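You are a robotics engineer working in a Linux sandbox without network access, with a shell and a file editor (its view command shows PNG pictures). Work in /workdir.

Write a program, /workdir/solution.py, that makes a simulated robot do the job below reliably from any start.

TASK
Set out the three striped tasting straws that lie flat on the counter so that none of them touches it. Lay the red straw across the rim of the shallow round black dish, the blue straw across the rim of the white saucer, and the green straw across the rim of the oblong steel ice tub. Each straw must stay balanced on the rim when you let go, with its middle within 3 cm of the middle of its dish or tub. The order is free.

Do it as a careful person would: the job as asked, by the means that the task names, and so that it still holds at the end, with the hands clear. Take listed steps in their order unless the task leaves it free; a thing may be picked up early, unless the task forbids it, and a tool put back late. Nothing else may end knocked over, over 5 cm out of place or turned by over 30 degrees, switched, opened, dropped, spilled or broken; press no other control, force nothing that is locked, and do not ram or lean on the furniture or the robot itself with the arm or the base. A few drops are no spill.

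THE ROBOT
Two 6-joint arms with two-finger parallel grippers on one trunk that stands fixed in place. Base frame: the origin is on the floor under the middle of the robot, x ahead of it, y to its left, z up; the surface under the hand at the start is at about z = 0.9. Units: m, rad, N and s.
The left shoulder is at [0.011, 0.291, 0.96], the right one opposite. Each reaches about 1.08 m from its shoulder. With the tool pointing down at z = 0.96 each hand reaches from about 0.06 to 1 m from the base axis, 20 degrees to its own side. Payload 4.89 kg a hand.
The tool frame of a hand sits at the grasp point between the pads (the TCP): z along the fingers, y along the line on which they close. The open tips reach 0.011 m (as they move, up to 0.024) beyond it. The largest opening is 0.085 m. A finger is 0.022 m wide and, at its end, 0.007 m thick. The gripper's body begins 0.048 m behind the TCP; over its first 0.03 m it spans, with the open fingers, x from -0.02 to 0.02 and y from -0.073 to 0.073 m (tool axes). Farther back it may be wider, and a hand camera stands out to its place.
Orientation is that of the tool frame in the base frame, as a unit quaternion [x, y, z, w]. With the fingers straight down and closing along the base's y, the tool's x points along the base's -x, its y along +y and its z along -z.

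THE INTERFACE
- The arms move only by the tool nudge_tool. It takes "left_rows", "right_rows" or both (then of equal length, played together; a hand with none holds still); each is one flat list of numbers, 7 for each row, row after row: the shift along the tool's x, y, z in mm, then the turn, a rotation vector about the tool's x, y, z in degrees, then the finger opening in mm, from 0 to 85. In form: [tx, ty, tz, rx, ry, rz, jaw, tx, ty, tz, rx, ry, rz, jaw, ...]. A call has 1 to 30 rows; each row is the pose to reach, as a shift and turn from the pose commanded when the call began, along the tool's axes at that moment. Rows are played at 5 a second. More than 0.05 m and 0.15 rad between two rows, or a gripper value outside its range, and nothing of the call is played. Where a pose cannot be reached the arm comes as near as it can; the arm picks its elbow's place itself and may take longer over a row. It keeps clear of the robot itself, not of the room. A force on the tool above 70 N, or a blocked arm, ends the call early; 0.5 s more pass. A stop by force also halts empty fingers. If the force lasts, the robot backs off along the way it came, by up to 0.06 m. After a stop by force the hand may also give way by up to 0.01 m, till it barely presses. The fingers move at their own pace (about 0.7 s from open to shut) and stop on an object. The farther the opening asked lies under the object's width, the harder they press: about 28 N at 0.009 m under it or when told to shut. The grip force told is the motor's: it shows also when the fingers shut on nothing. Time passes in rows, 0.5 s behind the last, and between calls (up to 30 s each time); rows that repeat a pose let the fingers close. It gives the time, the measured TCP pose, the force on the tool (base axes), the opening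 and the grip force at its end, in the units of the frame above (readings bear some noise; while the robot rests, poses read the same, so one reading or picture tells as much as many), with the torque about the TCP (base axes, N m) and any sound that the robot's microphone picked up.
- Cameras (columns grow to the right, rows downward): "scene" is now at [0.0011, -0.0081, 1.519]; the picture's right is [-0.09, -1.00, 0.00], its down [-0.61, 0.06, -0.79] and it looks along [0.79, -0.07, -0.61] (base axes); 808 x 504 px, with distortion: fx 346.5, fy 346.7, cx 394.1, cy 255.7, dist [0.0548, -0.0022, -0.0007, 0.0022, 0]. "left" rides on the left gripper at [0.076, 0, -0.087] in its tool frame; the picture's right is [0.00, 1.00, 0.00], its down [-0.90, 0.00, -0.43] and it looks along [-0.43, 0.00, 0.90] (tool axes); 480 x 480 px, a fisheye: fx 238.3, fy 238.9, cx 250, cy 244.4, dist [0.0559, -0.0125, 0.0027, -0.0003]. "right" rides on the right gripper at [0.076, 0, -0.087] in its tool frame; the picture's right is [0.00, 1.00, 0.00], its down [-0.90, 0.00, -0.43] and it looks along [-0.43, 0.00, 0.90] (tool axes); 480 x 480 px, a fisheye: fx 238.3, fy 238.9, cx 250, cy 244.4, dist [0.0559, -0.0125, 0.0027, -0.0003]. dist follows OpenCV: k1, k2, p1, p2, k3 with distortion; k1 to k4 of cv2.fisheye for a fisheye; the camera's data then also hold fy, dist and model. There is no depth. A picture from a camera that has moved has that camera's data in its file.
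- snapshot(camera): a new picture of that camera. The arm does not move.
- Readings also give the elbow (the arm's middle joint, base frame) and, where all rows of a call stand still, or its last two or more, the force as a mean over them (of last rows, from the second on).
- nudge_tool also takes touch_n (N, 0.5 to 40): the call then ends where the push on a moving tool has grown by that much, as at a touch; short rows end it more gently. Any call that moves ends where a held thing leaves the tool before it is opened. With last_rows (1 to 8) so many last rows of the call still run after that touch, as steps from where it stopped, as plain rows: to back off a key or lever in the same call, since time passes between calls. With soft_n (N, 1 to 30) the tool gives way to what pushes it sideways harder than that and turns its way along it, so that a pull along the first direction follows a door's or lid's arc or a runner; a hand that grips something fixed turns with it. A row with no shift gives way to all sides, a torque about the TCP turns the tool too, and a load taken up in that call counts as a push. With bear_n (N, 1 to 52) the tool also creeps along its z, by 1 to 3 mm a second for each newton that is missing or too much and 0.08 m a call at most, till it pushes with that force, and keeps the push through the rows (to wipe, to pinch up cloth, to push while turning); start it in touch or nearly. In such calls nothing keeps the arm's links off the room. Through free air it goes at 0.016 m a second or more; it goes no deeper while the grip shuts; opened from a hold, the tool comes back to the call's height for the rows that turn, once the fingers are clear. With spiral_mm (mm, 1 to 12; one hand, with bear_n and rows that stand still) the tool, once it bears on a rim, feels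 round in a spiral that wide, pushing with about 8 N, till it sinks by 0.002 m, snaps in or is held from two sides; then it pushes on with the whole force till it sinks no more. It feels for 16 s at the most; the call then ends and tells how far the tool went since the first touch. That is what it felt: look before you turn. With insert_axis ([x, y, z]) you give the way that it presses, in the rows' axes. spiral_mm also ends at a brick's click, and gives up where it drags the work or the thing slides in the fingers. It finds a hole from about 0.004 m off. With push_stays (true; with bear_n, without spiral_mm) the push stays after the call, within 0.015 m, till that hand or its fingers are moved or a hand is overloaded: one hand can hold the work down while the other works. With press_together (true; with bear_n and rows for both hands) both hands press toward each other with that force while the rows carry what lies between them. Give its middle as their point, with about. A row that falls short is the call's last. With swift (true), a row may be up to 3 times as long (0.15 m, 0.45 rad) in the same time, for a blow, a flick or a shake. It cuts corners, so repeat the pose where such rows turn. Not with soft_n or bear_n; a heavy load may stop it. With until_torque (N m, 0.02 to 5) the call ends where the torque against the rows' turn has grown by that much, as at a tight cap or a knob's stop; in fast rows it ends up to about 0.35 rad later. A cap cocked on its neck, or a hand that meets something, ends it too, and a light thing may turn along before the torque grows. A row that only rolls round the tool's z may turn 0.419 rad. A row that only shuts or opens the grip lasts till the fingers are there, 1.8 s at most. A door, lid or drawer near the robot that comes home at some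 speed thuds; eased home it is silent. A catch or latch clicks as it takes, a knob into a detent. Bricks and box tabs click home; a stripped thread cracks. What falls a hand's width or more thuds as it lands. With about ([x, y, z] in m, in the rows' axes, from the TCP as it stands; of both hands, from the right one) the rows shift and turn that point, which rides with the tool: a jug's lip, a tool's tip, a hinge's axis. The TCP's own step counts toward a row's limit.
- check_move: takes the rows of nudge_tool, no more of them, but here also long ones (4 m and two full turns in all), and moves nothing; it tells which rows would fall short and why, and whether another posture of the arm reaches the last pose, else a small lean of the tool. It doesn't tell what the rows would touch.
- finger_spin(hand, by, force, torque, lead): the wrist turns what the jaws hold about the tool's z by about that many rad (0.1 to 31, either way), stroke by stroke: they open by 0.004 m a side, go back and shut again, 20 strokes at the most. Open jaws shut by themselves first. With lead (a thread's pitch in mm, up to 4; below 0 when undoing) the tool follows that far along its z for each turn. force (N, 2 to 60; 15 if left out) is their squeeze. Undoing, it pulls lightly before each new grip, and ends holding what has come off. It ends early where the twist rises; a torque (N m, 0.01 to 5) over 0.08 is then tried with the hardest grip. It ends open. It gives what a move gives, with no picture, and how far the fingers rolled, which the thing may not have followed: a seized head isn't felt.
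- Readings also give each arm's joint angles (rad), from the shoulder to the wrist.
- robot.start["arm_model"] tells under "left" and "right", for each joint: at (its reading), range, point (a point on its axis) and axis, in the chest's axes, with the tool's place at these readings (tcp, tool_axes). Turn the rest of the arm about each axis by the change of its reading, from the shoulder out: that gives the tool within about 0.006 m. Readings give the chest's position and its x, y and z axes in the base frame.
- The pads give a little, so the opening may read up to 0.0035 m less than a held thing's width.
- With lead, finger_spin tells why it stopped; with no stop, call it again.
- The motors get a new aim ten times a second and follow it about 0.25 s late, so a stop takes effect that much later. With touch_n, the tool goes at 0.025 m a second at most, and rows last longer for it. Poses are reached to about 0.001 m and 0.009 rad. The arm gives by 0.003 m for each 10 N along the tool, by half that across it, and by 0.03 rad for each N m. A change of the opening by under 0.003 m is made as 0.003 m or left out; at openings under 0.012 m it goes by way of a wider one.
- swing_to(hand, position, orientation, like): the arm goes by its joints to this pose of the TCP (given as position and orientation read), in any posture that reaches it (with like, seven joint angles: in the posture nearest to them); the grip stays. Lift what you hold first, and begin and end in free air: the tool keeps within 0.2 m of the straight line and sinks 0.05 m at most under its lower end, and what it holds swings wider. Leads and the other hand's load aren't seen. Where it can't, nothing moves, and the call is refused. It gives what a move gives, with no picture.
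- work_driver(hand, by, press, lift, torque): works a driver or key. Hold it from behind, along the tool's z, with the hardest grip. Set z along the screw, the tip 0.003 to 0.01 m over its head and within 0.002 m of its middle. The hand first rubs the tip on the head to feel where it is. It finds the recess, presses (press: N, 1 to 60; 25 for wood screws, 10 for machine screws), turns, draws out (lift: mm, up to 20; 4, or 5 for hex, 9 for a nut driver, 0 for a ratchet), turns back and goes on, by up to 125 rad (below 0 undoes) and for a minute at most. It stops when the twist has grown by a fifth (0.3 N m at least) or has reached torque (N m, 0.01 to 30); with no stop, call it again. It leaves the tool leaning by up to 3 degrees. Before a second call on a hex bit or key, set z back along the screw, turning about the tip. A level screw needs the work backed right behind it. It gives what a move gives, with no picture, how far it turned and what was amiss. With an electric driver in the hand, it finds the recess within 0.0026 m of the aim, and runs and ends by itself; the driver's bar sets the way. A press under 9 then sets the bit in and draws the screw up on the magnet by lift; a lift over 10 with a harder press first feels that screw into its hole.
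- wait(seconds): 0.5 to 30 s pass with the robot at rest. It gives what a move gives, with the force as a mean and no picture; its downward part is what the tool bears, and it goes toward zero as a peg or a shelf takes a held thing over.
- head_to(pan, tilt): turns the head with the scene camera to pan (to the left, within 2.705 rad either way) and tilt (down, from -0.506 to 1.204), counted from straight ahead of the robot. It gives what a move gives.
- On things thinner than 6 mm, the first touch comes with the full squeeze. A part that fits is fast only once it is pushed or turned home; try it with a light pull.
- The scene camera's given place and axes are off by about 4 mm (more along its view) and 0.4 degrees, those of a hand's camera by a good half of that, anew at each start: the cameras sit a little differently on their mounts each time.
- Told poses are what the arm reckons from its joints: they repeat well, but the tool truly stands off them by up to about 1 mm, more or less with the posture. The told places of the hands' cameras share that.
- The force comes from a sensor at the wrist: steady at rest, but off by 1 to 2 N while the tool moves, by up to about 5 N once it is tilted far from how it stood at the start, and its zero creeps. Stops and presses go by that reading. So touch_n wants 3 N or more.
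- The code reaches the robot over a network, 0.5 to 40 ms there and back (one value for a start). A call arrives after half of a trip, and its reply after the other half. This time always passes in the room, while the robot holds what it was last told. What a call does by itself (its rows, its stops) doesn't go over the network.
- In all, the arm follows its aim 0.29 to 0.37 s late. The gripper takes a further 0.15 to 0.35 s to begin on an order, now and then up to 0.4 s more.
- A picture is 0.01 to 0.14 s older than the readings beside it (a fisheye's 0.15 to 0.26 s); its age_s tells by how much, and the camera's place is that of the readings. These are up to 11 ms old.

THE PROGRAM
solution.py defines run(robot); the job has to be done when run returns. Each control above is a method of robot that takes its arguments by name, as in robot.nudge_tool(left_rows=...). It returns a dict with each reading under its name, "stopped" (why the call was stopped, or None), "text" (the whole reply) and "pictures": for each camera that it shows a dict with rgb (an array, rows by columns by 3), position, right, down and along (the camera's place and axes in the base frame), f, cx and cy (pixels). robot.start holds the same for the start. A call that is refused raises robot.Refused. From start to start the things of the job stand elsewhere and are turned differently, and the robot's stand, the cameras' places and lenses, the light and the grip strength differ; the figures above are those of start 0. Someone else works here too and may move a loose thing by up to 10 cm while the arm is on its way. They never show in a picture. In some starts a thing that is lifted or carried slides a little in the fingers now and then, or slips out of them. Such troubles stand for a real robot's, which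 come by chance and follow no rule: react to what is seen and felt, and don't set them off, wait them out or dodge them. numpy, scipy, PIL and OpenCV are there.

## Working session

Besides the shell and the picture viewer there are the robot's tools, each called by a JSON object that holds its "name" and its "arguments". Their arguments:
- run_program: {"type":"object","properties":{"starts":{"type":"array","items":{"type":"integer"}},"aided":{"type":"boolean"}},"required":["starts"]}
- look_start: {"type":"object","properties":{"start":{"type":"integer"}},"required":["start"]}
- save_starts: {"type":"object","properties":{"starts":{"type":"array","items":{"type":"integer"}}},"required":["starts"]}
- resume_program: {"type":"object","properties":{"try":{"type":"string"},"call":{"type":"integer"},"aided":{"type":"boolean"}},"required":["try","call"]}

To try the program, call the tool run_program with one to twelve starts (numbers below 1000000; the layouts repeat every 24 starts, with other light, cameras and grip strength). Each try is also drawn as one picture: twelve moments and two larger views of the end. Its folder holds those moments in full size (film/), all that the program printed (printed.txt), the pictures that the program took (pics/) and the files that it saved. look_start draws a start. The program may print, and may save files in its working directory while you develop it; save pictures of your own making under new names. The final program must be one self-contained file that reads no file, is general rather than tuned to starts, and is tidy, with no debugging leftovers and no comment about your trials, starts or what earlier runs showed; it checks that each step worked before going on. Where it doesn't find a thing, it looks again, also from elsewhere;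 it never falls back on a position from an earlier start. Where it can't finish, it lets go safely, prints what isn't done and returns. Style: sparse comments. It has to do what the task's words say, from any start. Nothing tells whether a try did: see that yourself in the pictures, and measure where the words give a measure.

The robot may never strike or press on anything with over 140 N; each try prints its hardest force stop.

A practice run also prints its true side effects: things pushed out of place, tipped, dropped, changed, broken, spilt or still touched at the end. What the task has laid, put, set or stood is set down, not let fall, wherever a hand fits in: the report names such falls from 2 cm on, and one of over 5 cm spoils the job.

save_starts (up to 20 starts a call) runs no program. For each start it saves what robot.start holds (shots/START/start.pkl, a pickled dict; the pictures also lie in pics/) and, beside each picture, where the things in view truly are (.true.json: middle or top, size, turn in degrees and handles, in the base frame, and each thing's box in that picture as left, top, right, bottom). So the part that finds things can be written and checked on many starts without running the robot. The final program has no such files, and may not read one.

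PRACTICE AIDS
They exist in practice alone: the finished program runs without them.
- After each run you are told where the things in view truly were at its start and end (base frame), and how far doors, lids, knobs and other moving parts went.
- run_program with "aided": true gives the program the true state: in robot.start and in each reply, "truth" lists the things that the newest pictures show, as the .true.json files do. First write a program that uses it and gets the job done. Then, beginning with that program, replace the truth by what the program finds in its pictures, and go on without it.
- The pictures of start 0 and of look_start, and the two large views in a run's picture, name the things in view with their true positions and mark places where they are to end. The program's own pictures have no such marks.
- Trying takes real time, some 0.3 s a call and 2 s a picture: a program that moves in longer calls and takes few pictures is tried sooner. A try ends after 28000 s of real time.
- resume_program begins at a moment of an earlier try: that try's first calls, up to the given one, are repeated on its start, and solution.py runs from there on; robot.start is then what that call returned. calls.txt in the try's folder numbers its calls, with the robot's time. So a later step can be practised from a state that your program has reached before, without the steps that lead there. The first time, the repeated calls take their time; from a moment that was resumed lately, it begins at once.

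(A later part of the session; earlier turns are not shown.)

```bash
cd /workdir; cat dev/build.sh; cat dev/vision.py
```

```text
#!/bin/bash
cd /workdir
if [ "$1" = final ]; then cat dev/vision.py dev/control.py | grep -v '^ *LOG(' > solution.py
else cat dev/vision.py dev/control.py dev/debug.py > solution.py; fi
cat dev/vision.py dev/control.py | grep -v '^ *LOG(' > dev/sol.py
python3 -m py_compile solution.py dev/sol.py
"""Lays the red, blue and green straws across the black dish, the white saucer and the ice tub."""
from dataclasses import dataclass

import cv2
import numpy as np
from numpy.lib.stride_tricks import sliding_window_view
from scipy import ndimage, signal
from scipy.spatial.transform import Rotation

COUNTER_Z = 0.9
STRAW_LENGTH = 0.197
STRAW_RADIUS = 0.003
STRIPE_COUNT = 22
STRIPE_PITCH = STRAW_LENGTH / STRIPE_COUNT
WHOLE = 0.93
CHANNELS = ("red", "green", "blue")
TARGETS = {"red": "dish", "blue": "saucer", "green": "tub"}
RIM_HEIGHT = {"dish": 0.026, "saucer": 0.020, "tub": 0.050}
# Half length, half width and corner radius of each rim.
RIM_SHAPE = {"dish": (0.073, 0.073, 0.073), "saucer": (0.074, 0.074, 0.074), "tub": (0.074, 0.044, 0.012)}
WORK_CENTRE = np.array([0.68, -0.03])
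WORK_HALF = (0.40, 0.56)
UP = np.array([0.0, 0.0, 1.0])


def heading(yaw):
    return np.array([np.cos(yaw), np.sin(yaw), 0.0])


def unit(v):
    return v / np.linalg.norm(v)


def at_height(point, z):
    return np.array([point[0], point[1], z])


@dataclass
class Straw:
    middle: np.ndarray
    axis: np.ndarray
    score: float = 0.0

    @property
    def ends(self):
        return self.middle + np.outer([-0.5, 0.5], self.axis) * STRAW_LENGTH

    @property
    def yaw(self):
        return np.arctan2(self.axis[1], self.axis[0])

    def distance(self, points):
        """Level distance of points from the straw's axis."""
        offset = points - self.middle
        beyond = np.abs(offset @ heading(self.yaw)) - np.linalg.norm(self.axis[:2]) * STRAW_LENGTH / 2
        return np.hypot(np.maximum(beyond, 0), offset @ heading(self.yaw + np.pi / 2))


@dataclass
class Vessel:
    kind: str
    middle: np.ndarray
    yaw: float
    score: float = 0.0

    def distance(self, points):
        """Level distance of points from the rim, negative inside it."""
        length, width, corner = RIM_SHAPE[self.kind]
        offset = points - self.middle
        u = np.abs(offset @ heading(self.yaw)) - length + corner
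        v = np.abs(offset @ heading(self.yaw + np.pi / 2)) - width + corner
        return np.hypot(np.maximum(u, 0), np.maximum(v, 0)) + np.minimum(np.maximum(u, v), 0) - corner


# ---------------------------------------------------------------- seeing

def grid(centre, half, step, yaw=0.0):
    """Points of a level plane; the first index runs along yaw, the second to its left."""
    u, v = (np.arange(-round(h / step), round(h / step) + 1) * step for h in half)
    return centre + u[:, None, None] * heading(yaw) + v[None, :, None] * heading(yaw + np.pi / 2)


def blur(image, sigma):
    return cv2.GaussianBlur(image, (0, 0), sigma)


def correlate(image, kernel):
    return cv2.filter2D(image.astype(np.float32), -1, kernel.astype(np.float32), borderType=cv2.BORDER_CONSTANT)


class View:
    """A picture that is read at points in space, in colours relative to the counter's."""

    def __init__(self, picture, tool=None, eye_shift=(0, 0, 0)):
        self.picture, self.tool = picture, tool
        self.axes = np.array([picture[name] for name in ("right", "down", "along")], float)
        self.eye = np.array(picture["position"], float)
        self.rgb = np.asarray(picture["rgb"], np.float32)
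        if tool:
            self.eye += tool[1].apply(eye_shift)
            patch = grid(at_height(self.eye, COUNTER_Z), (0.2, 0.2), 0.005)
        else:
            patch = grid(at_height(WORK_CENTRE, COUNTER_Z), (0.2, 0.3), 0.005)
        colours, seen = self.sample(patch)
        colours = colours[seen]
        tint = (np.ptp(colours, axis=1) + 20) / (colours.max(axis=1) + 1)
        self.rgb = self.rgb / np.maximum(np.median(colours[tint <= np.median(tint)], axis=0), 1)

    def pixels(self, points):
        x, y, z = np.moveaxis((points - self.eye) @ self.axes.T, -1, 0)
        k = self.picture["dist"]
        radius = np.hypot(x, y) + 1e-9
        angle = np.arctan2(radius, z)
        if self.picture["model"] == "fisheye":
            scale = angle * np.polyval([k[3], k[2], k[1], k[0], 1], angle ** 2) / radius
            u, v = x * scale, y * scale
        else:
            x, y = x / np.maximum(z, 0.05), y / np.maximum(z, 0.05)
            r2 = x * x + y * y
            scale = np.polyval([k[4], k[1], k[0], 1], r2)
            u = x * scale + 2 * k[2] * x * y + k[3] * (r2 + 2 * x * x)
            v = y * scale + 2 * k[3] * x * y + k[2] * (r2 + 2 * y * y)
        column = self.picture["cx"] + self.picture["f"] * u
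        row = self.picture["cy"] + self.picture["fy"] * v
        return column.astype(np.float32), row.astype(np.float32), angle

    def behind_gripper(self, points):
        position, turn = self.tool
        eye = turn.inv().apply(self.eye - position)
        ray = (points - self.eye) @ turn.as_matrix()
        crossing = eye + ray * ((0.015 - eye[0]) / np.minimum(ray[..., :1], -1e-6))
        outline = np.interp(np.abs(crossing[..., 1]), [0.019, 0.027, 0.04, 0.08], [0.028, -0.006, -0.008, -0.05])
        return crossing[..., 2] < outline

    def sample(self, points):
        column, row, angle = self.pixels(points)
        height, width = self.rgb.shape[:2]
        seen = (column > 1) & (column < width - 2) & (row > 1) & (row < height - 2) & (angle < 1.05)
        if self.tool:
            seen &= ~self.behind_gripper(points)
        return cv2.remap(self.rgb, column, row, cv2.INTER_LINEAR, borderMode=cv2.BORDER_REPLICATE), seen


def colourfulness(rgb, colour):
    """How far each pixel leans toward a straw's colour; wood counts as neutral."""
    r, g, b = np.moveaxis(rgb / (rgb.mean(axis=-1, keepdims=True) + 0.25), -1, 0)
    lead = {"red": r - g - np.abs(g - b) / 2, "green": g - (r + b) / 2, "blue": b - np.maximum(r, g)}[colour]
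    wood = (r - g > 0.1) & (g - b > 0.07 + 0.2 * (r - g))
    return np.maximum(lead, -0.04) * ~ndimage.binary_dilation(wood)


def spot_straws(view, colour, centre, half, step=0.002):
    """The clearest thin, striped, straw-long lines of a colour on a level plane, best first."""
    points = grid(centre, half, step)
    rgb, seen = view.sample(points)
    grey = rgb.mean(axis=2)
    layers = np.dstack([colourfulness(blur(rgb, 1.3), colour) * seen, grey / (blur(grey, 2) + 0.15)])
    size = int(np.hypot(*grey.shape))
    pivot = (grey.shape[1] // 2, grey.shape[0] // 2)
    flank, stretch = round(0.012 / step), (1, round(2 * STRIPE_PITCH / step))
    found = []
    for degrees in range(0, 180, 2):
        warp = cv2.getRotationMatrix2D(pivot, -degrees, 1)
        warp[:, 2] += np.subtract(size // 2, pivot)
        tone, shade = cv2.split(cv2.warpAffine(layers, warp, (size, size)))
        tone, stripes = cv2.blur(tone, stretch), cv2.blur(np.abs(shade - np.roll(shade, 2, 0)), stretch)
        beside = np.maximum(np.roll(tone, flank, 1), np.roll(tone, -flank, 1))
        evidence = np.minimum(tone - beside - 2 * np.clip(beside - 0.06, 0, 0.1), 0.4 * stripes - 0.015)
        line = cv2.blur(np.clip(evidence, -0.05, 0.05) + 0.05 * evidence, (1, round(0.19 / step)))
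        _, score, _, peak = cv2.minMaxLoc(line)
        column, row = cv2.invertAffineTransform(warp) @ (*peak, 1)
        found.append(Straw(points[0, 0] + (row * step, column * step, 0), heading(np.radians(degrees)), score))
    distinct = []
    for straw in sorted(found, key=lambda s: -s.score):
        if straw.score > 0.008 and all(s.distance(straw.middle) > 0.02 or abs(s.axis @ straw.axis) < 0.94 for s in distinct):
            distinct.append(straw)
    return distinct[:4]


def stripe_peaks(view, colour, guess, step=0.0004):
    """Centres a level line on the stripes near a guess; gives it and the stripes' places and strengths."""
    middle, yaw = guess.middle, guess.yaw
    period = (1, round(STRIPE_PITCH / step) | 1)
    for reach in (0.009, 0.006, 0.006):
        points = grid(middle, (0.19, reach), step, yaw)
        along, side = (points[:, 0] - middle) @ heading(yaw), (points[0] - middle) @ heading(yaw + np.pi / 2)
        tone = colourfulness(blur(view.sample(points)[0], 1.5), colour)
        swing = np.minimum(cv2.blur(np.abs(tone - cv2.blur(tone, period)), period), np.maximum(cv2.blur(tone, period), 0))
        weight = np.maximum(swing - 0.4 * swing.max(axis=1, keepdims=True), 0) + 1e-9
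        centres, trust = weight @ side / weight.sum(axis=1), np.minimum(swing.max(axis=1), 0.08) + 1e-6
        fit = np.zeros(2)
        for scale in (0.004, 0.002, 0.001, 0.001):
            fit = np.polyfit(along, centres, 1, w=trust / (1 + ((centres - np.polyval(fit, along)) / scale) ** 2 + (along / 0.11) ** 8))
        middle, yaw = middle + fit[1] * heading(yaw + np.pi / 2), yaw + np.arctan(fit[0])
    strip = view.sample(grid(middle, (0.19, 0.0016), step, yaw))[0]
    profile = ndimage.gaussian_filter1d(colourfulness(blur(strip, 1.5), colour).mean(axis=1), 2)
    peaks, info = signal.find_peaks(profile, height=0.03, prominence=0.015, wlen=2 * period[1])
    return middle, heading(yaw), along[peaks], info["prominences"]


def fit_spacing(numbers, places):
    """Perspective law place = (a * number + b) / (c * number + 1) of evenly spaced marks."""
    return np.linalg.lstsq(np.column_stack([numbers, np.ones(len(numbers)), -numbers * places]), places, rcond=None)[0]


def number_stripes(places, strengths):
    """Grows an evenly spaced chain from the clearest five peaks; gives its numbers and places."""
    if len(places) < 8:
        return np.empty(0), np.empty(0)
    gaps = sliding_window_view(np.diff(places), 4)
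    even = (gaps.max(axis=1) < 1.3 * gaps.min(axis=1)) & (np.abs(np.log(gaps.mean(axis=1) / STRIPE_PITCH)) < 0.6)
    seed = np.argmax(even * sliding_window_view(strengths, 5).min(axis=1))
    if not even[seed]:
        return np.empty(0), np.empty(0)
    chain = {n: seed + n for n in range(5)}
    for way in (1, -1):
        last = number = 4 if way > 0 else 0
        while abs(number - last) < 6:
            number += way
            numbers, known = np.array(list(chain)), places[list(chain.values())]
            a, b, c = fit_spacing(numbers, known)
            expected, before = ((a * n + b) / max(c * n + 1, 0.1) for n in (number, number - way))
            peak = np.argmin(np.abs(places - expected))
            if abs(places[peak] - expected) < 0.22 * abs(expected - before) and peak not in chain.values():
                chain[number], last = peak, number
    numbers, peaks = np.array(sorted(chain.items())).T
    windows = [(numbers >= n) & (numbers < n + STRIPE_COUNT) for n in numbers]
    kept = max(windows, key=lambda window: strengths[peaks[window]].sum())
    kept &= np.isin(numbers + 1, numbers) | np.isin(numbers - 1, numbers)
    return numbers[kept], places[peaks[kept]]


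def measure_straw(view, colour, guess):
    """The straw in space from the perspective of its stripes; its score is the share of it that shows."""
    middle, along, places, strengths = stripe_peaks(view, colour, guess)
    numbers, places = number_stripes(places, strengths)
    if len(numbers) < 7:
        return None
    stripe, paper = np.median(view.sample(middle + np.stack([places[1:], (places[1:] + places[:-1]) / 2])[..., None] * along)[0], axis=1)
    if stripe.sum() > 0.85 * paper.sum() or CHANNELS[np.argmax(stripe / (paper + 0.01))] != colour:
        return None
    sight = middle - view.eye
    down = sight - (sight @ along) * along
    slopes = (places + sight @ along) / np.linalg.norm(down)
    good = np.ones(len(numbers), bool)
    for _ in range(3):
        a, b, c = fit_spacing(numbers[good], slopes[good])
        misfit = np.abs(a * numbers + b - slopes * (c * numbers + 1)) / np.hypot(a, c)
        good = misfit < max(3 * np.median(misfit), 0.04)
    if np.median(misfit) > 0.06:
        return None
    depth, number = STRIPE_PITCH / np.hypot(a, c), (numbers[0] + numbers[-1]) / 2
    shown = (numbers[-1] - numbers[0] + 1) / STRIPE_COUNT
    if shown < WHOLE:
        # The gripper hides the end that points away from the camera.
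        number -= np.sign(along @ view.tool[1].apply([1, 0, 0])) * (1 - shown) * STRIPE_COUNT / 2
    surface = view.eye + depth * ((a * number + b) * along + (c * number + 1) * unit(down))
    return Straw(surface + STRAW_RADIUS * unit(a * unit(down) - c * along), unit(a * along + c * unit(down)), shown)


def find_straw(view, colour, centre, half):
    measured = (measure_straw(view, colour, guess) for guess in spot_straws(view, colour, centre, half))
    return next((straw for straw in measured if straw and -0.015 < straw.middle[2] - COUNTER_Z < 0.1), None)


def find_vessel(view, kind, centre, half, step=0.002):
    """Matches the rim's outline to the edges on the plane of the rim."""
    margin = 0.096
    points = grid(at_height(centre, COUNTER_Z + RIM_HEIGHT[kind]), np.add(half, margin), step / 2)
    rgb, seen = view.sample(points)
    shade = np.log(blur(rgb.mean(axis=2), 1.0) + 0.15)
    gu, gv = np.gradient(shade)
    energy = blur(gu * gu + gv * gv, 1.5) + 0.012 ** 2
    edges = [(blur(part, 1.5) / energy * seen)[::2, ::2] for part in (gu * gu - gv * gv, 2 * gu * gv)]
    points, rgb, seen = points[::2, ::2], blur(rgb, 1.5)[::2, ::2], seen[::2, ::2]

    stencil = grid(np.zeros(3), (margin, margin), step)
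    core = np.linalg.norm(stencil, axis=2) < RIM_SHAPE[kind][1] - 0.005

    def share(mask):
        return correlate(mask & seen, core) / np.maximum(correlate(seen, core), 1)

    grey = rgb.mean(axis=2)
    dark, vivid = share(grey < 0.4), share(np.ptp(rgb, axis=2) > 0.15 + 0.3 * grey)
    rough = share(energy[::2, ::2] > 2 * 0.012 ** 2)
    bright = share(grey > 1.25)
    pink = share(colourfulness(rgb, "red") > 0.15)
    allowed = {"dish": dark > 0.6, "saucer": (dark < 0.15) & (vivid < 0.15), "tub": (dark < 0.6) & (vivid < 0.15) & (rough > 0.5) & (pink < 0.01) & (bright < 0.3)}[kind]
    allowed &= np.all(np.abs(points[..., :2] - centre[:2]) <= half, axis=2)

    best = None
    for yaw in np.radians(np.arange(0, 180, 3)) if kind == "tub" else [0.0]:
        distance = Vessel(kind, np.zeros(3), yaw).distance(stencil)
        nu, nv = np.gradient(distance, step)
        outline = np.exp(-0.5 * (distance / 0.0015) ** 2)
        outline /= outline.sum()
        match = correlate(edges[0], outline * (nu * nu - nv * nv)) + correlate(edges[1], outline * 2 * nu * nv)
        match *= allowed / np.maximum(correlate(seen, outline), 0.7)
        _, score, _, (column, row) = cv2.minMaxLoc(match)
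        if best is None or score > best.score:
            best = Vessel(kind, points[row, column], yaw, score)
    return best if best.score > 0.35 else None
```

```bash
cd /workdir; cat dev/control.py; cat dev/debug.py; cat dev/data.py; ls runs shots dev
```

```text
def finger_offset(view):
    """Where, along the tool's y, the middle between the fingers appears."""
    position, turn = view.tool
    step = 0.0002
    z, y = np.meshgrid(np.arange(0.002, 0.022, 0.001), np.arange(-150, 151) * step, indexing="ij")
    rgb, _ = view.sample(position + np.dstack([np.full_like(y, 0.011), y, z]) @ turn.as_matrix().T)
    slope = np.gradient(blur(np.minimum(rgb.mean(axis=2), 0.7), 1.5), axis=1)
    reach, shifts = np.arange(25, 110), np.arange(-30, 31)
    mirror = [-np.sum(slope[:, 150 + s + reach] * slope[:, 150 + s - reach]) for s in shifts]
    return shifts[np.argmax(mirror)] * step


# ---------------------------------------------------------------- moving

FINGER_TIP = 0.0245
FINGER_THICKNESS = 0.0075
CAMERA_OUT = 0.076
OPEN_MM = 14.0
# Shutting the fingers fully would crush a paper straw.
GRIP_MM = 4.0
USUAL_YAW = -np.pi / 2
MID_YAW = np.radians(-110)


class Setback(Exception):
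    """A step did not work."""


def orientation(yaw, pitch=0.0, lean=0.0):
    """Fingers down, the tool's x along yaw and rising by pitch, leaning about that axis."""
    return Rotation.from_euler("ZYX", [yaw, -pitch, np.pi + lean])


def wrist_yaw(yaw):
    """Of the two headings of a line, the one that suits the right wrist."""
    return (yaw - MID_YAW + np.pi / 2) % np.pi + MID_YAW - np.pi / 2


class Hand:
    """One arm, steered by the point between its fingertips."""

    def __init__(self, robot, side):
        self.robot, self.side, self.reading = robot, side, robot.start
        self.jaw = min(85.0, 1000 * self.read("grip_width"))
        self.offsets = []
        self.eye_shift = np.zeros(3)

    def read(self, name):
        return self.reading[f"{self.side}_{name}"]

    @property
    def position(self):
        return np.array(self.read("position"))

    @property
    def turn(self):
        return Rotation.from_quat(self.read("orientation"))

    @property
    def tip(self):
        return self.position + self.turn.apply([0, 0, FINGER_TIP])

    @property
    def push(self):
        return self.read("contact_force")[2]

    @property
    def holding(self):
        return self.jaw == GRIP_MM and self.read("grip_width") > 0.0046 and self.read("grasp_force") > 1.5

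    def row(self, tip, turn):
        back = self.turn.inv()
        shift = back.apply(tip - turn.apply([0, 0, FINGER_TIP]) - self.position)
        return np.concatenate([1000 * shift, (back * turn).as_rotvec(degrees=True)])

    def play(self, rows, **options):
        flat = [float(value) for row in rows for value in (*row, self.jaw)]
        self.reading = self.robot.nudge_tool(**{f"{self.side}_rows": flat}, **options)
        return self.reading["stopped"]

    def rest(self, rows=3):
        self.play(np.zeros((rows, 6)))

    def set_jaw(self, opening):
        self.jaw = opening
        self.rest(5)

    def shift(self, offset, step, settle=0, **options):
        """A short straight move; tells whether it was stopped."""
        count = int(np.clip(np.ceil(np.linalg.norm(offset) / step), 1, 30 - settle))
        shares = np.minimum(np.arange(1, count + settle + 1) / count, 1)
        return self.play(np.outer(shares, self.row(self.tip + offset, self.turn)), **options)

    def move(self, tip, turn, step=0.03, tolerance=0.004):
        if (self.turn.inv() * turn).magnitude() > 2.4:
            self.move((self.tip + tip) / 2, orientation(MID_YAW), step, 0.05)
        held = self.holding
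        for _ in range(4):
            row = self.row(tip, turn)
            count = int(max(np.linalg.norm(row[:3]) / (1000 * step), np.linalg.norm(row[3:]) / 7)) + 1
            stopped = self.play(np.outer(np.minimum(np.arange(1, count + 3) / count, 1)[:30], row))
            if held and not self.holding:
                raise Setback("the straw slipped out of the fingers")
            miss = np.linalg.norm(self.tip - tip) + 0.1 * (self.turn.inv() * turn).magnitude()
            if stopped or miss < tolerance:
                break
        if miss > tolerance + 0.003:
            raise Setback(f"the {self.side} hand did not get there ({stopped or 'out of reach'})")

    def reaches(self, tip, turn):
        outward = unit(at_height(tip - self.robot.start["arm_model"][self.side]["point"][0], 0))
        row = [float(value) for value in (*self.row(tip + 0.015 * outward, turn), self.jaw)]
        return "fall short" not in self.robot.check_move(**{f"{self.side}_rows": row})["text"]

    def least_lean(self, tip, yaw, pitch=0.0):
        """The smallest lean with which the hand reaches a point, or None."""
        outward = tip - self.robot.start["arm_model"][self.side]["point"][0]
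        for lean in np.radians([0, 7, 14, 21, 28]) * np.sign(outward @ heading(yaw + np.pi / 2)):
            if self.reaches(tip, orientation(yaw, pitch, lean)):
                return lean
        return None

    def rise(self, z):
        if self.tip[2] < z - 0.005:
            self.shift((z - self.tip[2]) * UP, 0.015)

    def look(self):
        picture = self.robot.snapshot(camera=self.side)["pictures"][self.side]
        tool = (self.position, self.turn)
        if self.jaw == OPEN_MM:
            self.offsets.append(finger_offset(View(picture, tool)))
            self.eye_shift[1] = -np.median(self.offsets)
        return View(picture, tool, self.eye_shift)


# ---------------------------------------------------------------- the job

def roomiest_grip(straw, others):
    """The point near a straw's middle at which the open fingers have the most room."""
    across = heading(straw.yaw + np.pi / 2)
    half_gap = OPEN_MM / 2000
    options = []
    for u in np.linspace(-0.03, 0.03, 13):
        for v in np.linspace(-0.003, 0.003, 13):
            spot = straw.middle + u * straw.axis + v * across
            edge = spot + np.outer([-0.011, 0, 0.011], straw.axis)
            room = [half_gap - abs(v)] + [np.abs(other.distance(edge)).min() - half_gap - FINGER_THICKNESS for other in others]
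            options.append((min(room) - 0.03 * abs(u), spot))
    return max(options, key=lambda option: option[0])[1]


class Job:
    def __init__(self, robot):
        self.robot = robot
        self.hand = Hand(robot, "right")
        self.straws, self.vessels = {}, {}

    def prepare(self):
        Hand(self.robot, "left").move(np.array([0.36, 0.68, COUNTER_Z + 0.28]), orientation(np.pi), 0.045, 0.05)
        self.hand.reading = self.robot.head_to(pan=-0.04, tilt=0.75)
        self.hand.set_jaw(OPEN_MM)

    def stand_back(self):
        self.hand.rise(COUNTER_Z + 0.09)
        self.hand.move(np.array([0.42, -0.45, COUNTER_Z + 0.22]), orientation(USUAL_YAW), 0.045, 0.05)

    def overview(self):
        self.stand_back()
        view = View(self.robot.snapshot(camera="scene")["pictures"]["scene"])
        for colour, kind in TARGETS.items():
            spotted = spot_straws(view, colour, at_height(WORK_CENTRE, COUNTER_Z + STRAW_RADIUS), WORK_HALF)
            self.straws[colour] = next((straw for straw in spotted if straw.score > 0.024), None)
            self.vessels[kind] = find_vessel(view, kind, WORK_CENTRE, WORK_HALF)
        LOG("overview", self.straws, self.vessels)

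    def look_from(self, spot, height, yaw=USUAL_YAW):
        """A picture with the hand's camera over a spot, or as near to that as the arm gets."""
        tip, turn = at_height(spot, COUNTER_Z + height) - CAMERA_OUT * heading(yaw), orientation(yaw)
        inward = unit(at_height(self.robot.start["arm_model"]["right"]["point"][0] - tip, 0))
        for _ in range(12):
            if self.hand.reaches(tip, turn):
                break
            tip = tip + 0.03 * inward
        self.hand.rise(COUNTER_Z + 0.09)
        self.hand.move(tip, turn, 0.04, 0.02)
        return self.hand.look()

    def vantage_points(self, hint):
        spots = [WORK_CENTRE + (x, y) for x in (-0.12, 0.12) for y in (-0.25, 0, 0.25)]
        if hint is None:
            return spots
        return [hint.middle[:2]] + sorted(spots, key=lambda spot: np.linalg.norm(spot - hint.middle[:2]))

    def search_vessel(self, kind):
        for spot in self.vantage_points(self.vessels.get(kind)):
            vessel = find_vessel(self.look_from(spot, 0.14), kind, spot, (0.16, 0.16))
            LOG("search", kind, vessel)
            if vessel:
                return vessel
        raise Setback(f"the {kind} is not to be seen")

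    def sightings(self, colour):
        """Where a straw may be: as last seen, then as seen from one vantage point after another."""
        last = self.straws.get(colour)
        yield last
        for spot in self.vantage_points(last):
            LOG("search", colour, spot)
            yield find_straw(self.look_from(spot, 0.17), colour, at_height(spot, COUNTER_Z + 0.015), (0.28, 0.28))

    def locate_straw(self, colour):
        """The straw, measured from right above it, and that picture."""
        for straw in self.sightings(colour):
            for _ in range(3):
                if not straw:
                    break
                view = self.look_from(straw.middle, straw.ends[:, 2].max() - COUNTER_Z + 0.11, wrist_yaw(straw.yaw))
                expected, straw = straw, find_straw(view, colour, straw.middle, (0.22, 0.22))
                LOG("locate", colour, straw)
                if straw and straw.score > WHOLE and np.linalg.norm(straw.middle - expected.middle) < 0.05:
                    self.straws[colour] = straw
                    return straw, view
        self.straws[colour] = None
        raise Setback(f"the {colour} straw is not to be seen")

    def is_laid(self, kind, straw, view):
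        """Whether a straw lies level across the middle of a rim."""
        if abs(straw.axis[2]) > 0.04 or abs(straw.middle[2] - STRAW_RADIUS - COUNTER_Z - RIM_HEIGHT[kind]) > 0.008:
            return False
        vessel = find_vessel(view, kind, straw.middle, (0.1, 0.1))
        LOG("is_laid", kind, vessel)
        if not vessel:
            return False
        self.vessels[kind] = vessel
        return np.linalg.norm((straw.middle - vessel.middle)[:2]) < 0.02 and vessel.distance(straw.ends).min() > 0.005

    def pick(self, colour, straw, view):
        hand = self.hand
        others = [find_straw(view, other, straw.middle, (0.2, 0.2)) for other in TARGETS if other != colour]
        others = [thing for thing in (*others, *self.vessels.values()) if thing]
        flat = abs(straw.axis[2]) < 0.02 and straw.middle[2] < COUNTER_Z + 0.012
        yaw = wrist_yaw(straw.yaw)
        pitch = 0.0 if flat else np.arctan(straw.axis[2] / (straw.axis @ heading(yaw)))
        lean = hand.least_lean(straw.middle + 0.03 * UP, yaw, pitch)
        if lean is None:
            raise Setback(f"the {colour} straw is out of reach")
        hand.move(at_height(straw.middle, max(straw.middle[2] + 0.03, COUNTER_Z + 0.065)), orientation(yaw, pitch, lean))
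        hand.move(straw.middle + 0.02 * UP, orientation(yaw, pitch, lean), 0.015)

        near = measure_straw(hand.look(), colour, straw)
        LOG("hover", colour, near, flat, hand.eye_shift)
        if not near or np.linalg.norm(near.middle - straw.middle) > 0.015 or abs(near.axis @ straw.axis) < 0.995:
            raise Setback(f"the {colour} straw has moved")
        yaw += np.arctan(np.tan(near.yaw - yaw))
        spot = roomiest_grip(near, others)
        depth = COUNTER_Z + STRAW_RADIUS if flat else spot[2]
        LOG("grip", spot - near.middle, others[:-3])
        hand.move(at_height(spot, depth + 0.007), orientation(yaw, pitch, lean), 0.01, 0.0012)

        touched = hand.shift(-0.013 * UP, 0.0008, touch_n=3)
        LOG("touch", bool(touched), hand.tip, hand.push, spot)
        if touched and hand.tip[2] > depth + (0 if flat else 0.002):
            raise Setback(f"the fingers did not get round the {colour} straw")
        if touched:
            if flat:
                hand.eye_shift[2] += spot[2] - STRAW_RADIUS - hand.tip[2]
            hand.shift((0.0001 + 0.0003 * max(hand.push, 0)) * UP, 0.002)
        hand.set_jaw(GRIP_MM)
        LOG("gripped", hand.tip, hand.push, hand.read("grip_width"), hand.read("grasp_force"))
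        if not hand.holding or hand.read("grip_width") > 0.008:
            hand.set_jaw(OPEN_MM)
            raise Setback(f"the grip on the {colour} straw failed")
        hand.shift(0.012 * UP, 0.003, settle=2)

    def held_straw(self, colour):
        """The held straw in the tool's axes, from the fingertips, and the picture."""
        hand = self.hand
        if not hand.holding:
            raise Setback("the straw slipped out of the fingers")
        view = hand.look()
        straw = measure_straw(view, colour, Straw(hand.tip - hand.turn.apply([0, 0, STRAW_RADIUS]), hand.turn.apply([1, 0, 0])))
        if not straw:
            raise Setback(f"the {colour} straw does not show in the fingers")
        middle, axis = hand.turn.inv().apply([straw.middle - hand.tip, straw.axis])
        LOG("held", straw, middle * 1000, axis, hand.read("grip_width"), hand.read("grasp_force"))
        return Straw(middle, axis * np.sign(axis[0]), straw.score), view

    def choose_lay(self, vessel, z):
        if vessel.kind == "tub":
            yaws = sorted((wrist_yaw(vessel.yaw + np.radians(90 + d)) for d in range(-30, 31, 10)), key=lambda y: abs(y - USUAL_YAW))
        else:
            yaws = USUAL_YAW + np.radians([0, 15, -15, 30, -30, 45, -45])
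        for yaw in yaws:
            lean = self.hand.least_lean(at_height(vessel.middle, z), yaw)
            if lean is not None:
                return yaw, lean
        raise Setback(f"the {vessel.kind} is out of reach")

    def lay(self, colour):
        hand, kind = self.hand, TARGETS[colour]
        carry_z = COUNTER_Z + 0.075
        hand.rise(carry_z)
        vessel = self.vessels.get(kind)
        for _ in range(5):
            vessel = self.vessels[kind] = vessel or self.search_vessel(kind)
            yaw, lean = self.choose_lay(vessel, COUNTER_Z + 0.09)
            hand.move(at_height(vessel.middle, carry_z), orientation(yaw, 0, lean), 0.02)
            held, view = self.held_straw(colour)
            expected, vessel = vessel, find_vessel(view, kind, vessel.middle, (0.13, 0.13))
            LOG("over", kind, vessel, np.degrees([yaw, lean]))
            if vessel and np.linalg.norm(vessel.middle - expected.middle) < 0.025 and abs(np.sin(vessel.yaw - expected.yaw)) < 0.15:
                break
        else:
            raise Setback(f"the {kind} could not be located")
        self.vessels[kind] = vessel
        turn = orientation(yaw, 0, lean) * Rotation.from_rotvec([0, np.arcsin(held.axis[2]), 0])
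        goal = vessel.middle + STRAW_RADIUS * UP - turn.apply(held.middle)
        hand.move(at_height(goal, carry_z - 0.005), turn, 0.01)
        hand.move(goal + 0.003 * UP, turn, 0.005)
        free = hand.push
        for _ in range(8):
            hand.shift(-0.001 * UP, 0.002, settle=3)
            LOG("down", hand.tip[2] - goal[2], hand.push - free)
            if hand.push - free > 1.3:
                break
        else:
            raise Setback(f"the rim of the {kind} was not felt")
        LOG("rim", hand.tip[2] - goal[2], hand.push - free)
        hand.set_jaw(OPEN_MM)
        hand.shift(turn.apply([0, 0, -0.012]), 0.002)
        self.straws[colour] = Straw(vessel.middle + STRAW_RADIUS * UP, heading(yaw))

    def run(self):
        self.prepare()
        self.overview()
        for colour in ("blue", "red", "green"):
            for _ in range(6):
                try:
                    straw, view = self.locate_straw(colour)
                    if self.is_laid(TARGETS[colour], straw, view):
                        print(colour, "done")
                        break
                    self.pick(colour, straw, view)
                    self.lay(colour)
                except Setback as setback:
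                    print("SETBACK", setback)
                    if self.hand.holding:
                        return
                    if self.hand.jaw == GRIP_MM:
                        self.straws[colour] = Straw(at_height(self.hand.tip, COUNTER_Z + 0.015), self.hand.turn.apply([1, 0, 0]))
                    self.hand.set_jaw(OPEN_MM)
        self.overview()


def run(robot):
    Job(robot).run()


import pickle as _pickle
np.set_printoptions(precision=4, suppress=True, linewidth=200)
_T = {"truth": [], "time": 0, "n": 0, "calls": 0, "last": {}}
_F = open("log.txt", "w")
_NAMES = {"dish": "rimming dish", "saucer": "saucer", "tub": "ice tub"}
def _err(p, name):
    c = [np.array(t["centre"]) for t in _T["truth"] if t["name"] == name]
    if not c: return ""
    e = min((p - q for q in c), key=np.linalg.norm) * 1000
    return " e(%.0f %.0f%s)" % (e[0], e[1], " %.0f" % e[2] if "straw" in name else "")
def _fmt(x):
    if isinstance(x, Straw):
        return "S[%.3f %.3f %.4f y%.1f p%.1f s%.2f%s]" % (*x.middle, np.degrees(x.yaw), np.degrees(np.arcsin(x.axis[2])), x.score, _err(x.middle, "paper straw"))
    if isinstance(x, Vessel):
        return "V[%.3f %.3f y%.0f s%.2f%s]" % (*x.middle[:2], np.degrees(x.yaw), x.score, _err(x.middle, _NAMES[x.kind]))
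    if isinstance(x, dict): return " ".join(f"{k}:{_fmt(v)}" for k, v in x.items())
    if isinstance(x, (list, tuple)): return "(" + " ".join(_fmt(v) for v in x) + ")"
    if isinstance(x, (float, np.floating)): return "%.4f" % x
    return str(x)
def LOG(*a):
    _F.write("%.0f c%d p%d " % (_T["time"], _T["calls"], _T["n"]) + " ".join(_fmt(x) for x in a) + "\n"); _F.flush()
_print = print
def print(*a):
    LOG("PRINT", *a)
class _Spy:
    def __init__(s, r): s.r = r; s.start = r.start; s.Refused = r.Refused; s.last = r.start; s.see(r.start)
    def see(s, out):
        if not out.get("truth"): return
        _T["truth"] = out["truth"]
        for t in out["truth"]:
            if t["name"] in _NAMES.values():
                o = _T["last"].get(t["name"])
                if o is not None and np.linalg.norm(np.subtract(o["centre"], t["centre"])) > 0.0025: LOG("MOVED", t["name"], o["centre"], o["yaw"], t["centre"], t["yaw"], s.last["right_position"])
                _T["last"][t["name"]] = t
    def __getattr__(s, name):
        def call(**kw):
            out = getattr(s.r, name)(**kw)
            _T["calls"] += 1
            if "time" in out: s.last = out; _T["time"] = out["time"]
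            if out.get("stopped") and "touch_n" not in kw: LOG("STOPPED", out["stopped"], out.get("right_position"))
            for line in out["text"].split("\n"):
                if "sound" in line or "heard" in line: LOG("SOUND", line)
            s.see(out)
            if name == "snapshot":
                _T["n"] += 1
                p = dict(out["pictures"][kw["camera"]]); p["rgb"] = cv2.imencode(".png", np.asarray(p["rgb"], np.uint8))[1]
                _pickle.dump(dict(cam=kw["camera"], pic=p, truth=out.get("truth"), read={k: v for k, v in s.last.items() if k.startswith("right")}), open("s%03d.pkl" % _T["n"], "wb"))
                if s.last["right_grip_width"] < 0.008 and out.get("truth"):
                    R = Rotation.from_quat(s.last["right_orientation"]); P = np.array(s.last["right_position"])
                    c = [t for t in out["truth"] if t["name"] == "paper straw"]
                    if c:
                        t = min(c, key=lambda t: np.linalg.norm(t["centre"] - P))
                        LOG("INHAND", np.round(R.inv().apply(t["centre"] - P) * 1000, 1), t.get("foot_top_z"), t.get("yaw"), t.get("tilt"))
            return out
        return call
_run = run
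def run(robot):
    _run(_Spy(robot))
import pickle,glob,cv2,numpy as np
from sol import *
def load(f):
    d=pickle.load(open(f,'rb')); p=d['pic']; p['rgb']=cv2.imdecode(p['rgb'],1)
    r=d['read']; tool=(np.array(r['right_position']),Rotation.from_quat(r['right_orientation'])) if d['cam']=='right' else None
    return View(p,tool),d
def tstraws(d): return [t for t in d['truth'] or [] if t['name']=='paper straw']
dev:
__pycache__
build.sh
cam.py
control.py
data.py
debug.py
h.png
lay.py
m0.png
m1.png
m2.png
m3.png
m4.png
mont.py
mont2.py
o.png
o.py
sol.py
t.png
t1.py
t2.py
t3.py
t4.py
t5.py
tile.py
vision.py

runs:
002_start0
003_start0
004_start1
004_start9
005_start14
005_start2
005_start3
005_start4
005_start5
005_start6
006_start14
007_start14
007_start38
007_start6

shots:
0
1
10
11
12
13
14
15
16
17
18
19
2
3
4
5
6
7
8
9
```

```bash
cd /workdir; cat runs/005_start6/log.txt | head -80; ls runs/005_start6 | head -80; cat dev/tile.py; cat dev/t5.py; ls shots/6 shots/6/pics
```

```text
11 c5 p1 overview red:S[0.492 -0.130 0.9030 y90.0 p0.0 s0.05 e(-6 -2 0)] blue:S[0.570 -0.130 0.9030 y90.0 p0.0 s0.05 e(-7 1 0)] green:S[0.624 -0.120 0.9030 y90.0 p0.0 s0.03 e(-7 -2 0)] dish:V[0.842 -0.006 y0 s0.68 e(-9 3)] saucer:V[0.800 -0.316 y0 s0.85 e(-8 3)] tub:V[0.678 0.338 y15 s0.51 e(98 230)]
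20 c8 p2 locate blue S[0.577 -0.132 0.9026 y89.8 p-0.2 s1.00 e(-0 -1 -0)]
24 c12 p3 hover blue S[0.577 -0.131 0.9039 y89.7 p-0.0 s1.00 e(-0 -0 1)] True [ 0. -0.  0.]
24 c12 p3 grip [0. 0. 0.] (S[0.497 -0.129 0.9030 y89.8 p-0.2 s1.00 e(-1 -1 -0)] S[0.632 -0.119 0.9027 y89.7 p-0.1 s1.00 e(1 -1 -0)])
29 c14 p3 touch True [ 0.5766 -0.1309  0.8999] 1.4000 [ 0.5766 -0.1314  0.9039]
32 c16 p3 gripped [ 0.5766 -0.1309  0.8999] 0.9000 0.0056 11.0000
40 c21 p4 INHAND [ 0.3 -0.6 20.8] (0.9740 0.9810) -90.0000 1
40 c21 p4 held S[0.799 -0.317 0.9779 y-90.3 p0.5 s1.00 e(-1 -0 -0)] [ 0.7425  0.2789 -3.5555] [ 1.      0.0045 -0.0058] 0.0056 10.8000
40 c21 p4 over saucer V[0.810 -0.322 y0 s0.85 e(2 -3)] [-90.   0.]
46 c24 p4 down 0.0021 -0.6000
47 c25 p4 down 0.0010 -0.3000
49 c26 p4 down 0.0003 0.6000
50 c27 p4 down 0.0003 2.5000
50 c27 p4 rim 0.0003 2.5000
57 c33 p5 locate blue S[0.809 -0.322 0.9216 y89.8 p-0.2 s1.00 e(-0 -1 -1)]
57 c33 p5 is_laid saucer V[0.811 -0.320 y0 s0.75 e(3 -1)]
57 c33 p5 PRINT blue done
60 c36 p6 locate red S[0.498 -0.129 0.9021 y89.7 p0.0 s1.00 e(-0 -1 -1)]
64 c40 p7 hover red S[0.498 -0.129 0.9029 y89.7 p0.1 s1.00 e(-0 -1 -0)] True [ 0.    -0.     0.001]
64 c40 p7 grip [0. 0. 0.] (S[0.633 -0.120 0.9018 y89.7 p-0.1 s1.00 e(2 -2 -1)])
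71 c43 p7 touch True [ 0.4979 -0.128   0.8998] 1.4000 [ 0.4979 -0.1286  0.9029]
74 c45 p7 gripped [ 0.4979 -0.128   0.8998] 0.8000 0.0056 6.9000
82 c51 p8 INHAND [-0.3 -0.1 21. ] (0.9750 0.9830) -90.0000 8
82 c51 p8 held S[0.842 -0.007 0.9792 y-90.6 p0.4 s1.00 e(-0 -1 0)] [ 0.8568  0.255  -3.7535] [ 1.      0.0081 -0.0022] 0.0056 7.1000
82 c51 p8 over dish V[0.854 -0.012 y0 s0.83 e(3 -3)] [-90.   7.]
88 c54 p8 down 0.0026 0.4000
90 c55 p8 down 0.0014 0.1000
91 c56 p8 down 0.0009 1.1000
92 c57 p8 down 0.0009 3.7000
92 c57 p8 rim 0.0009 3.7000
100 c67 p9 locate red S[0.854 -0.012 0.9280 y89.6 p-0.5 s1.00 e(0 -1 -1)]
100 c67 p9 is_laid dish V[0.850 -0.012 y0 s0.82 e(-1 -3)]
100 c67 p9 PRINT red done
102 c70 p10 locate green S[0.630 -0.120 0.9020 y89.8 p0.1 s1.00 e(-1 -2 -1)]
105 c74 p11 hover green S[0.631 -0.118 0.9030 y89.7 p-0.1 s1.00 e(0 -0 0)] True [ 0.     -0.      0.0011]
105 c74 p11 grip [0. 0. 0.] ()
115 c79 p11 touch True [ 0.6311 -0.1177  0.8998] 1.1000 [ 0.631  -0.1184  0.903 ]
118 c81 p11 gripped [ 0.6311 -0.1177  0.8998] 0.4000 0.0056 7.4000
127 c110 p12 INHAND [ 0.8  0.1 19.8] (0.9520 1.0080) -57.0000 53
127 c110 p12 held S[0.675 0.336 0.9802 y-57.1 p-14.4 s0.91 e(-0 -0 0)] [ 0.8694  0.3996 -5.0844] [0.9587 0.0048 0.2845] 0.0052 6.2000
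127 c110 p12 over tub V[0.638 0.214 y93 s0.51 e(58 106)] [-65.  28.]
130 c112 p12 STOPPED stopped in row 12 (right hand): the held thing left the tool; the commanded pose is now the measured one (0.6414 0.2279 0.9980)
130 c112 p12 PRINT SETBACK the straw slipped out of the fingers
135 c121 p13 locate green None
135 c121 p13 search green [0.6428 0.2277]
140 c137 p15 locate green S[0.662 0.291 0.9507 y110.0 p-24.1 s0.91 e(3 1 -2)]
141 c146 p16 locate green S[0.662 0.291 0.9508 y110.2 p-24.3 s0.86 e(3 1 -2)]
143 c155 p17 locate green S[0.662 0.291 0.9519 y109.8 p-24.2 s0.82 e(3 1 -1)]
143 c155 p17 search green [0.56 0.22]
147 c169 p19 locate green S[0.661 0.290 0.9527 y109.5 p-24.7 s0.91 e(2 -0 -0)]
148 c178 p20 locate green S[0.662 0.290 0.9523 y109.5 p-24.3 s0.86 e(3 0 -1)]
150 c187 p21 locate green S[0.662 0.291 0.9516 y109.9 p-24.6 s0.82 e(3 1 -1)]
150 c187 p21 search green [0.8  0.22]
152 c197 p22 search green [ 0.56 -0.03]
154 c200 p23 search green [ 0.8  -0.03]
157 c205 p24 search green [ 0.56 -0.28]
160 c208 p25 search green [ 0.8  -0.28]
162 c211 p26 PRINT SETBACK the green straw is not to be seen
164 c212 p26 search green [ 0.56 -0.28]
166 c215 p27 search green [ 0.56 -0.03]
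169 c218 p28 search green [0.56 0.22]
174 c232 p30 locate green S[0.662 0.291 0.9494 y110.3 p-24.2 s0.91 e(3 1 -4)]
175 c241 p31 locate green S[0.661 0.290 0.9527 y109.5 p-24.7 s0.82 e(2 -0 -0)]
177 c250 p32 locate green S[0.662 0.291 0.9507 y109.8 p-23.9 s0.82 e(3 1 -2)]
177 c250 p32 search green [ 0.8  -0.28]
181 c253 p33 search green [ 0.8  -0.03]
183 c258 p34 search green [0.8  0.22]
186 c268 p35 PRINT SETBACK the green straw is not to be seen
188 c269 p35 search green [ 0.56 -0.28]
191 c272 p36 search green [ 0.56 -0.03]
193 c275 p37 search green [0.56 0.22]
198 c289 p39 locate green S[0.660 0.289 0.9534 y109.7 p-25.2 s0.77 e(1 -1 0)]
199 c298 p40 locate green S[0.663 0.292 0.9486 y110.7 p-23.7 s0.73 e(4 2 -4)]
201 c307 p41 locate green S[0.662 0.290 0.9514 y109.9 p-24.5 s0.82 e(3 0 -2)]
201 c307 p41 search green [ 0.8  -0.28]
205 c310 p42 search green [ 0.8  -0.03]
208 c315 p43 search green [0.8  0.22]
210 c325 p44 PRINT SETBACK the green straw is not to be seen
212 c326 p44 search green [ 0.56 -0.28]
215 c329 p45 search green [ 0.56 -0.03]
calls.txt
film
film.png
log.txt
pics
printed.txt
s001.pkl
s002.pkl
s003.pkl
s004.pkl
s005.pkl
s006.pkl
s007.pkl
s008.pkl
s009.pkl
s010.pkl
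s011.pkl
s012.pkl
s013.pkl
s014.pkl
s015.pkl
s016.pkl
s017.pkl
s018.pkl
s019.pkl
s020.pkl
s021.pkl
s022.pkl
s023.pkl
s024.pkl
s025.pkl
s026.pkl
s027.pkl
s028.pkl
s029.pkl
s030.pkl
s031.pkl
s032.pkl
s033.pkl
s034.pkl
s035.pkl
s036.pkl
s037.pkl
s038.pkl
s039.pkl
s040.pkl
s041.pkl
s042.pkl
s043.pkl
s044.pkl
s045.pkl
s046.pkl
s047.pkl
s048.pkl
s049.pkl
s050.pkl
s051.pkl
s052.pkl
s053.pkl
solution.py
import sys,cv2,numpy as np
n=int(sys.argv[1]); ims=[cv2.imread(f) for f in sys.argv[2:]]
h=max(i.shape[0] for i in ims);w=max(i.shape[1] for i in ims)
ims=[cv2.copyMakeBorder(i,0,h-i.shape[0],0,w-i.shape[1],0) for i in ims]
while len(ims)%n: ims.append(ims[0]*0)
cv2.imwrite('/workdir/dev/t.png',np.vstack([np.hstack(ims[i:i+n]) for i in range(0,len(ims),n)]))
from data import *
import sys,json
if len(sys.argv)<2:
  for s in range(20):
    d=pickle.load(open(f'shots/{s}/start.pkl','rb')); v=View(d['pictures']['scene'])
    S=np.array([t['centre'] for t in json.load(open(f'shots/{s}/pics/000_scene.true.json'))['things'] if 'straw' in t['name']])
    o=''
    for i,c in enumerate(TARGETS):
        o+=c[0]+','.join(('*' if np.linalg.norm(g.middle-S[i])<.03 else '')+f'{g.score*1000:.0f}' for g in spot_straws(v,c,at_height(WORK_CENTRE,.903),WORK_HALF)[:2])+' '
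    print(s,o,end='| ')
for f in [f for a in sys.argv[1:] for f in sorted(glob.glob(a))]:
    v,d=load(f)
    if not v.tool: continue
    o=f[-8:-4]+f' z{v.tool[0][2]:.2f} '
    for c in TARGETS:
        if d['read']['right_grip_width']<.008:
            R=v.tool[1]; st=measure_straw(v,c,Straw(v.tool[0]+R.apply([0,0,.0215]),R.apply([1,0,0])))
        else: st=find_straw(v,c,at_height(v.eye,.91),(.22,.22))
        if st:
            t=min(tstraws(d),key=lambda t:np.linalg.norm(t['centre']-st.middle)); e=(st.middle-t['centre'])*1000
            o+=f"{c[0]}({e[0]:.0f} {e[1]:.0f} {e[2]:.1f}) p{np.degrees(np.arcsin(st.axis[2])):.1f} n{st.score*22:.0f} "
    print(o)
shots/6:
pics
start.pkl

shots/6/pics:
000_left.json
000_left.png
000_left.true.json
000_right.json
000_right.png
000_right.true.json
000_scene.json
000_scene.png
000_scene.true.json
```

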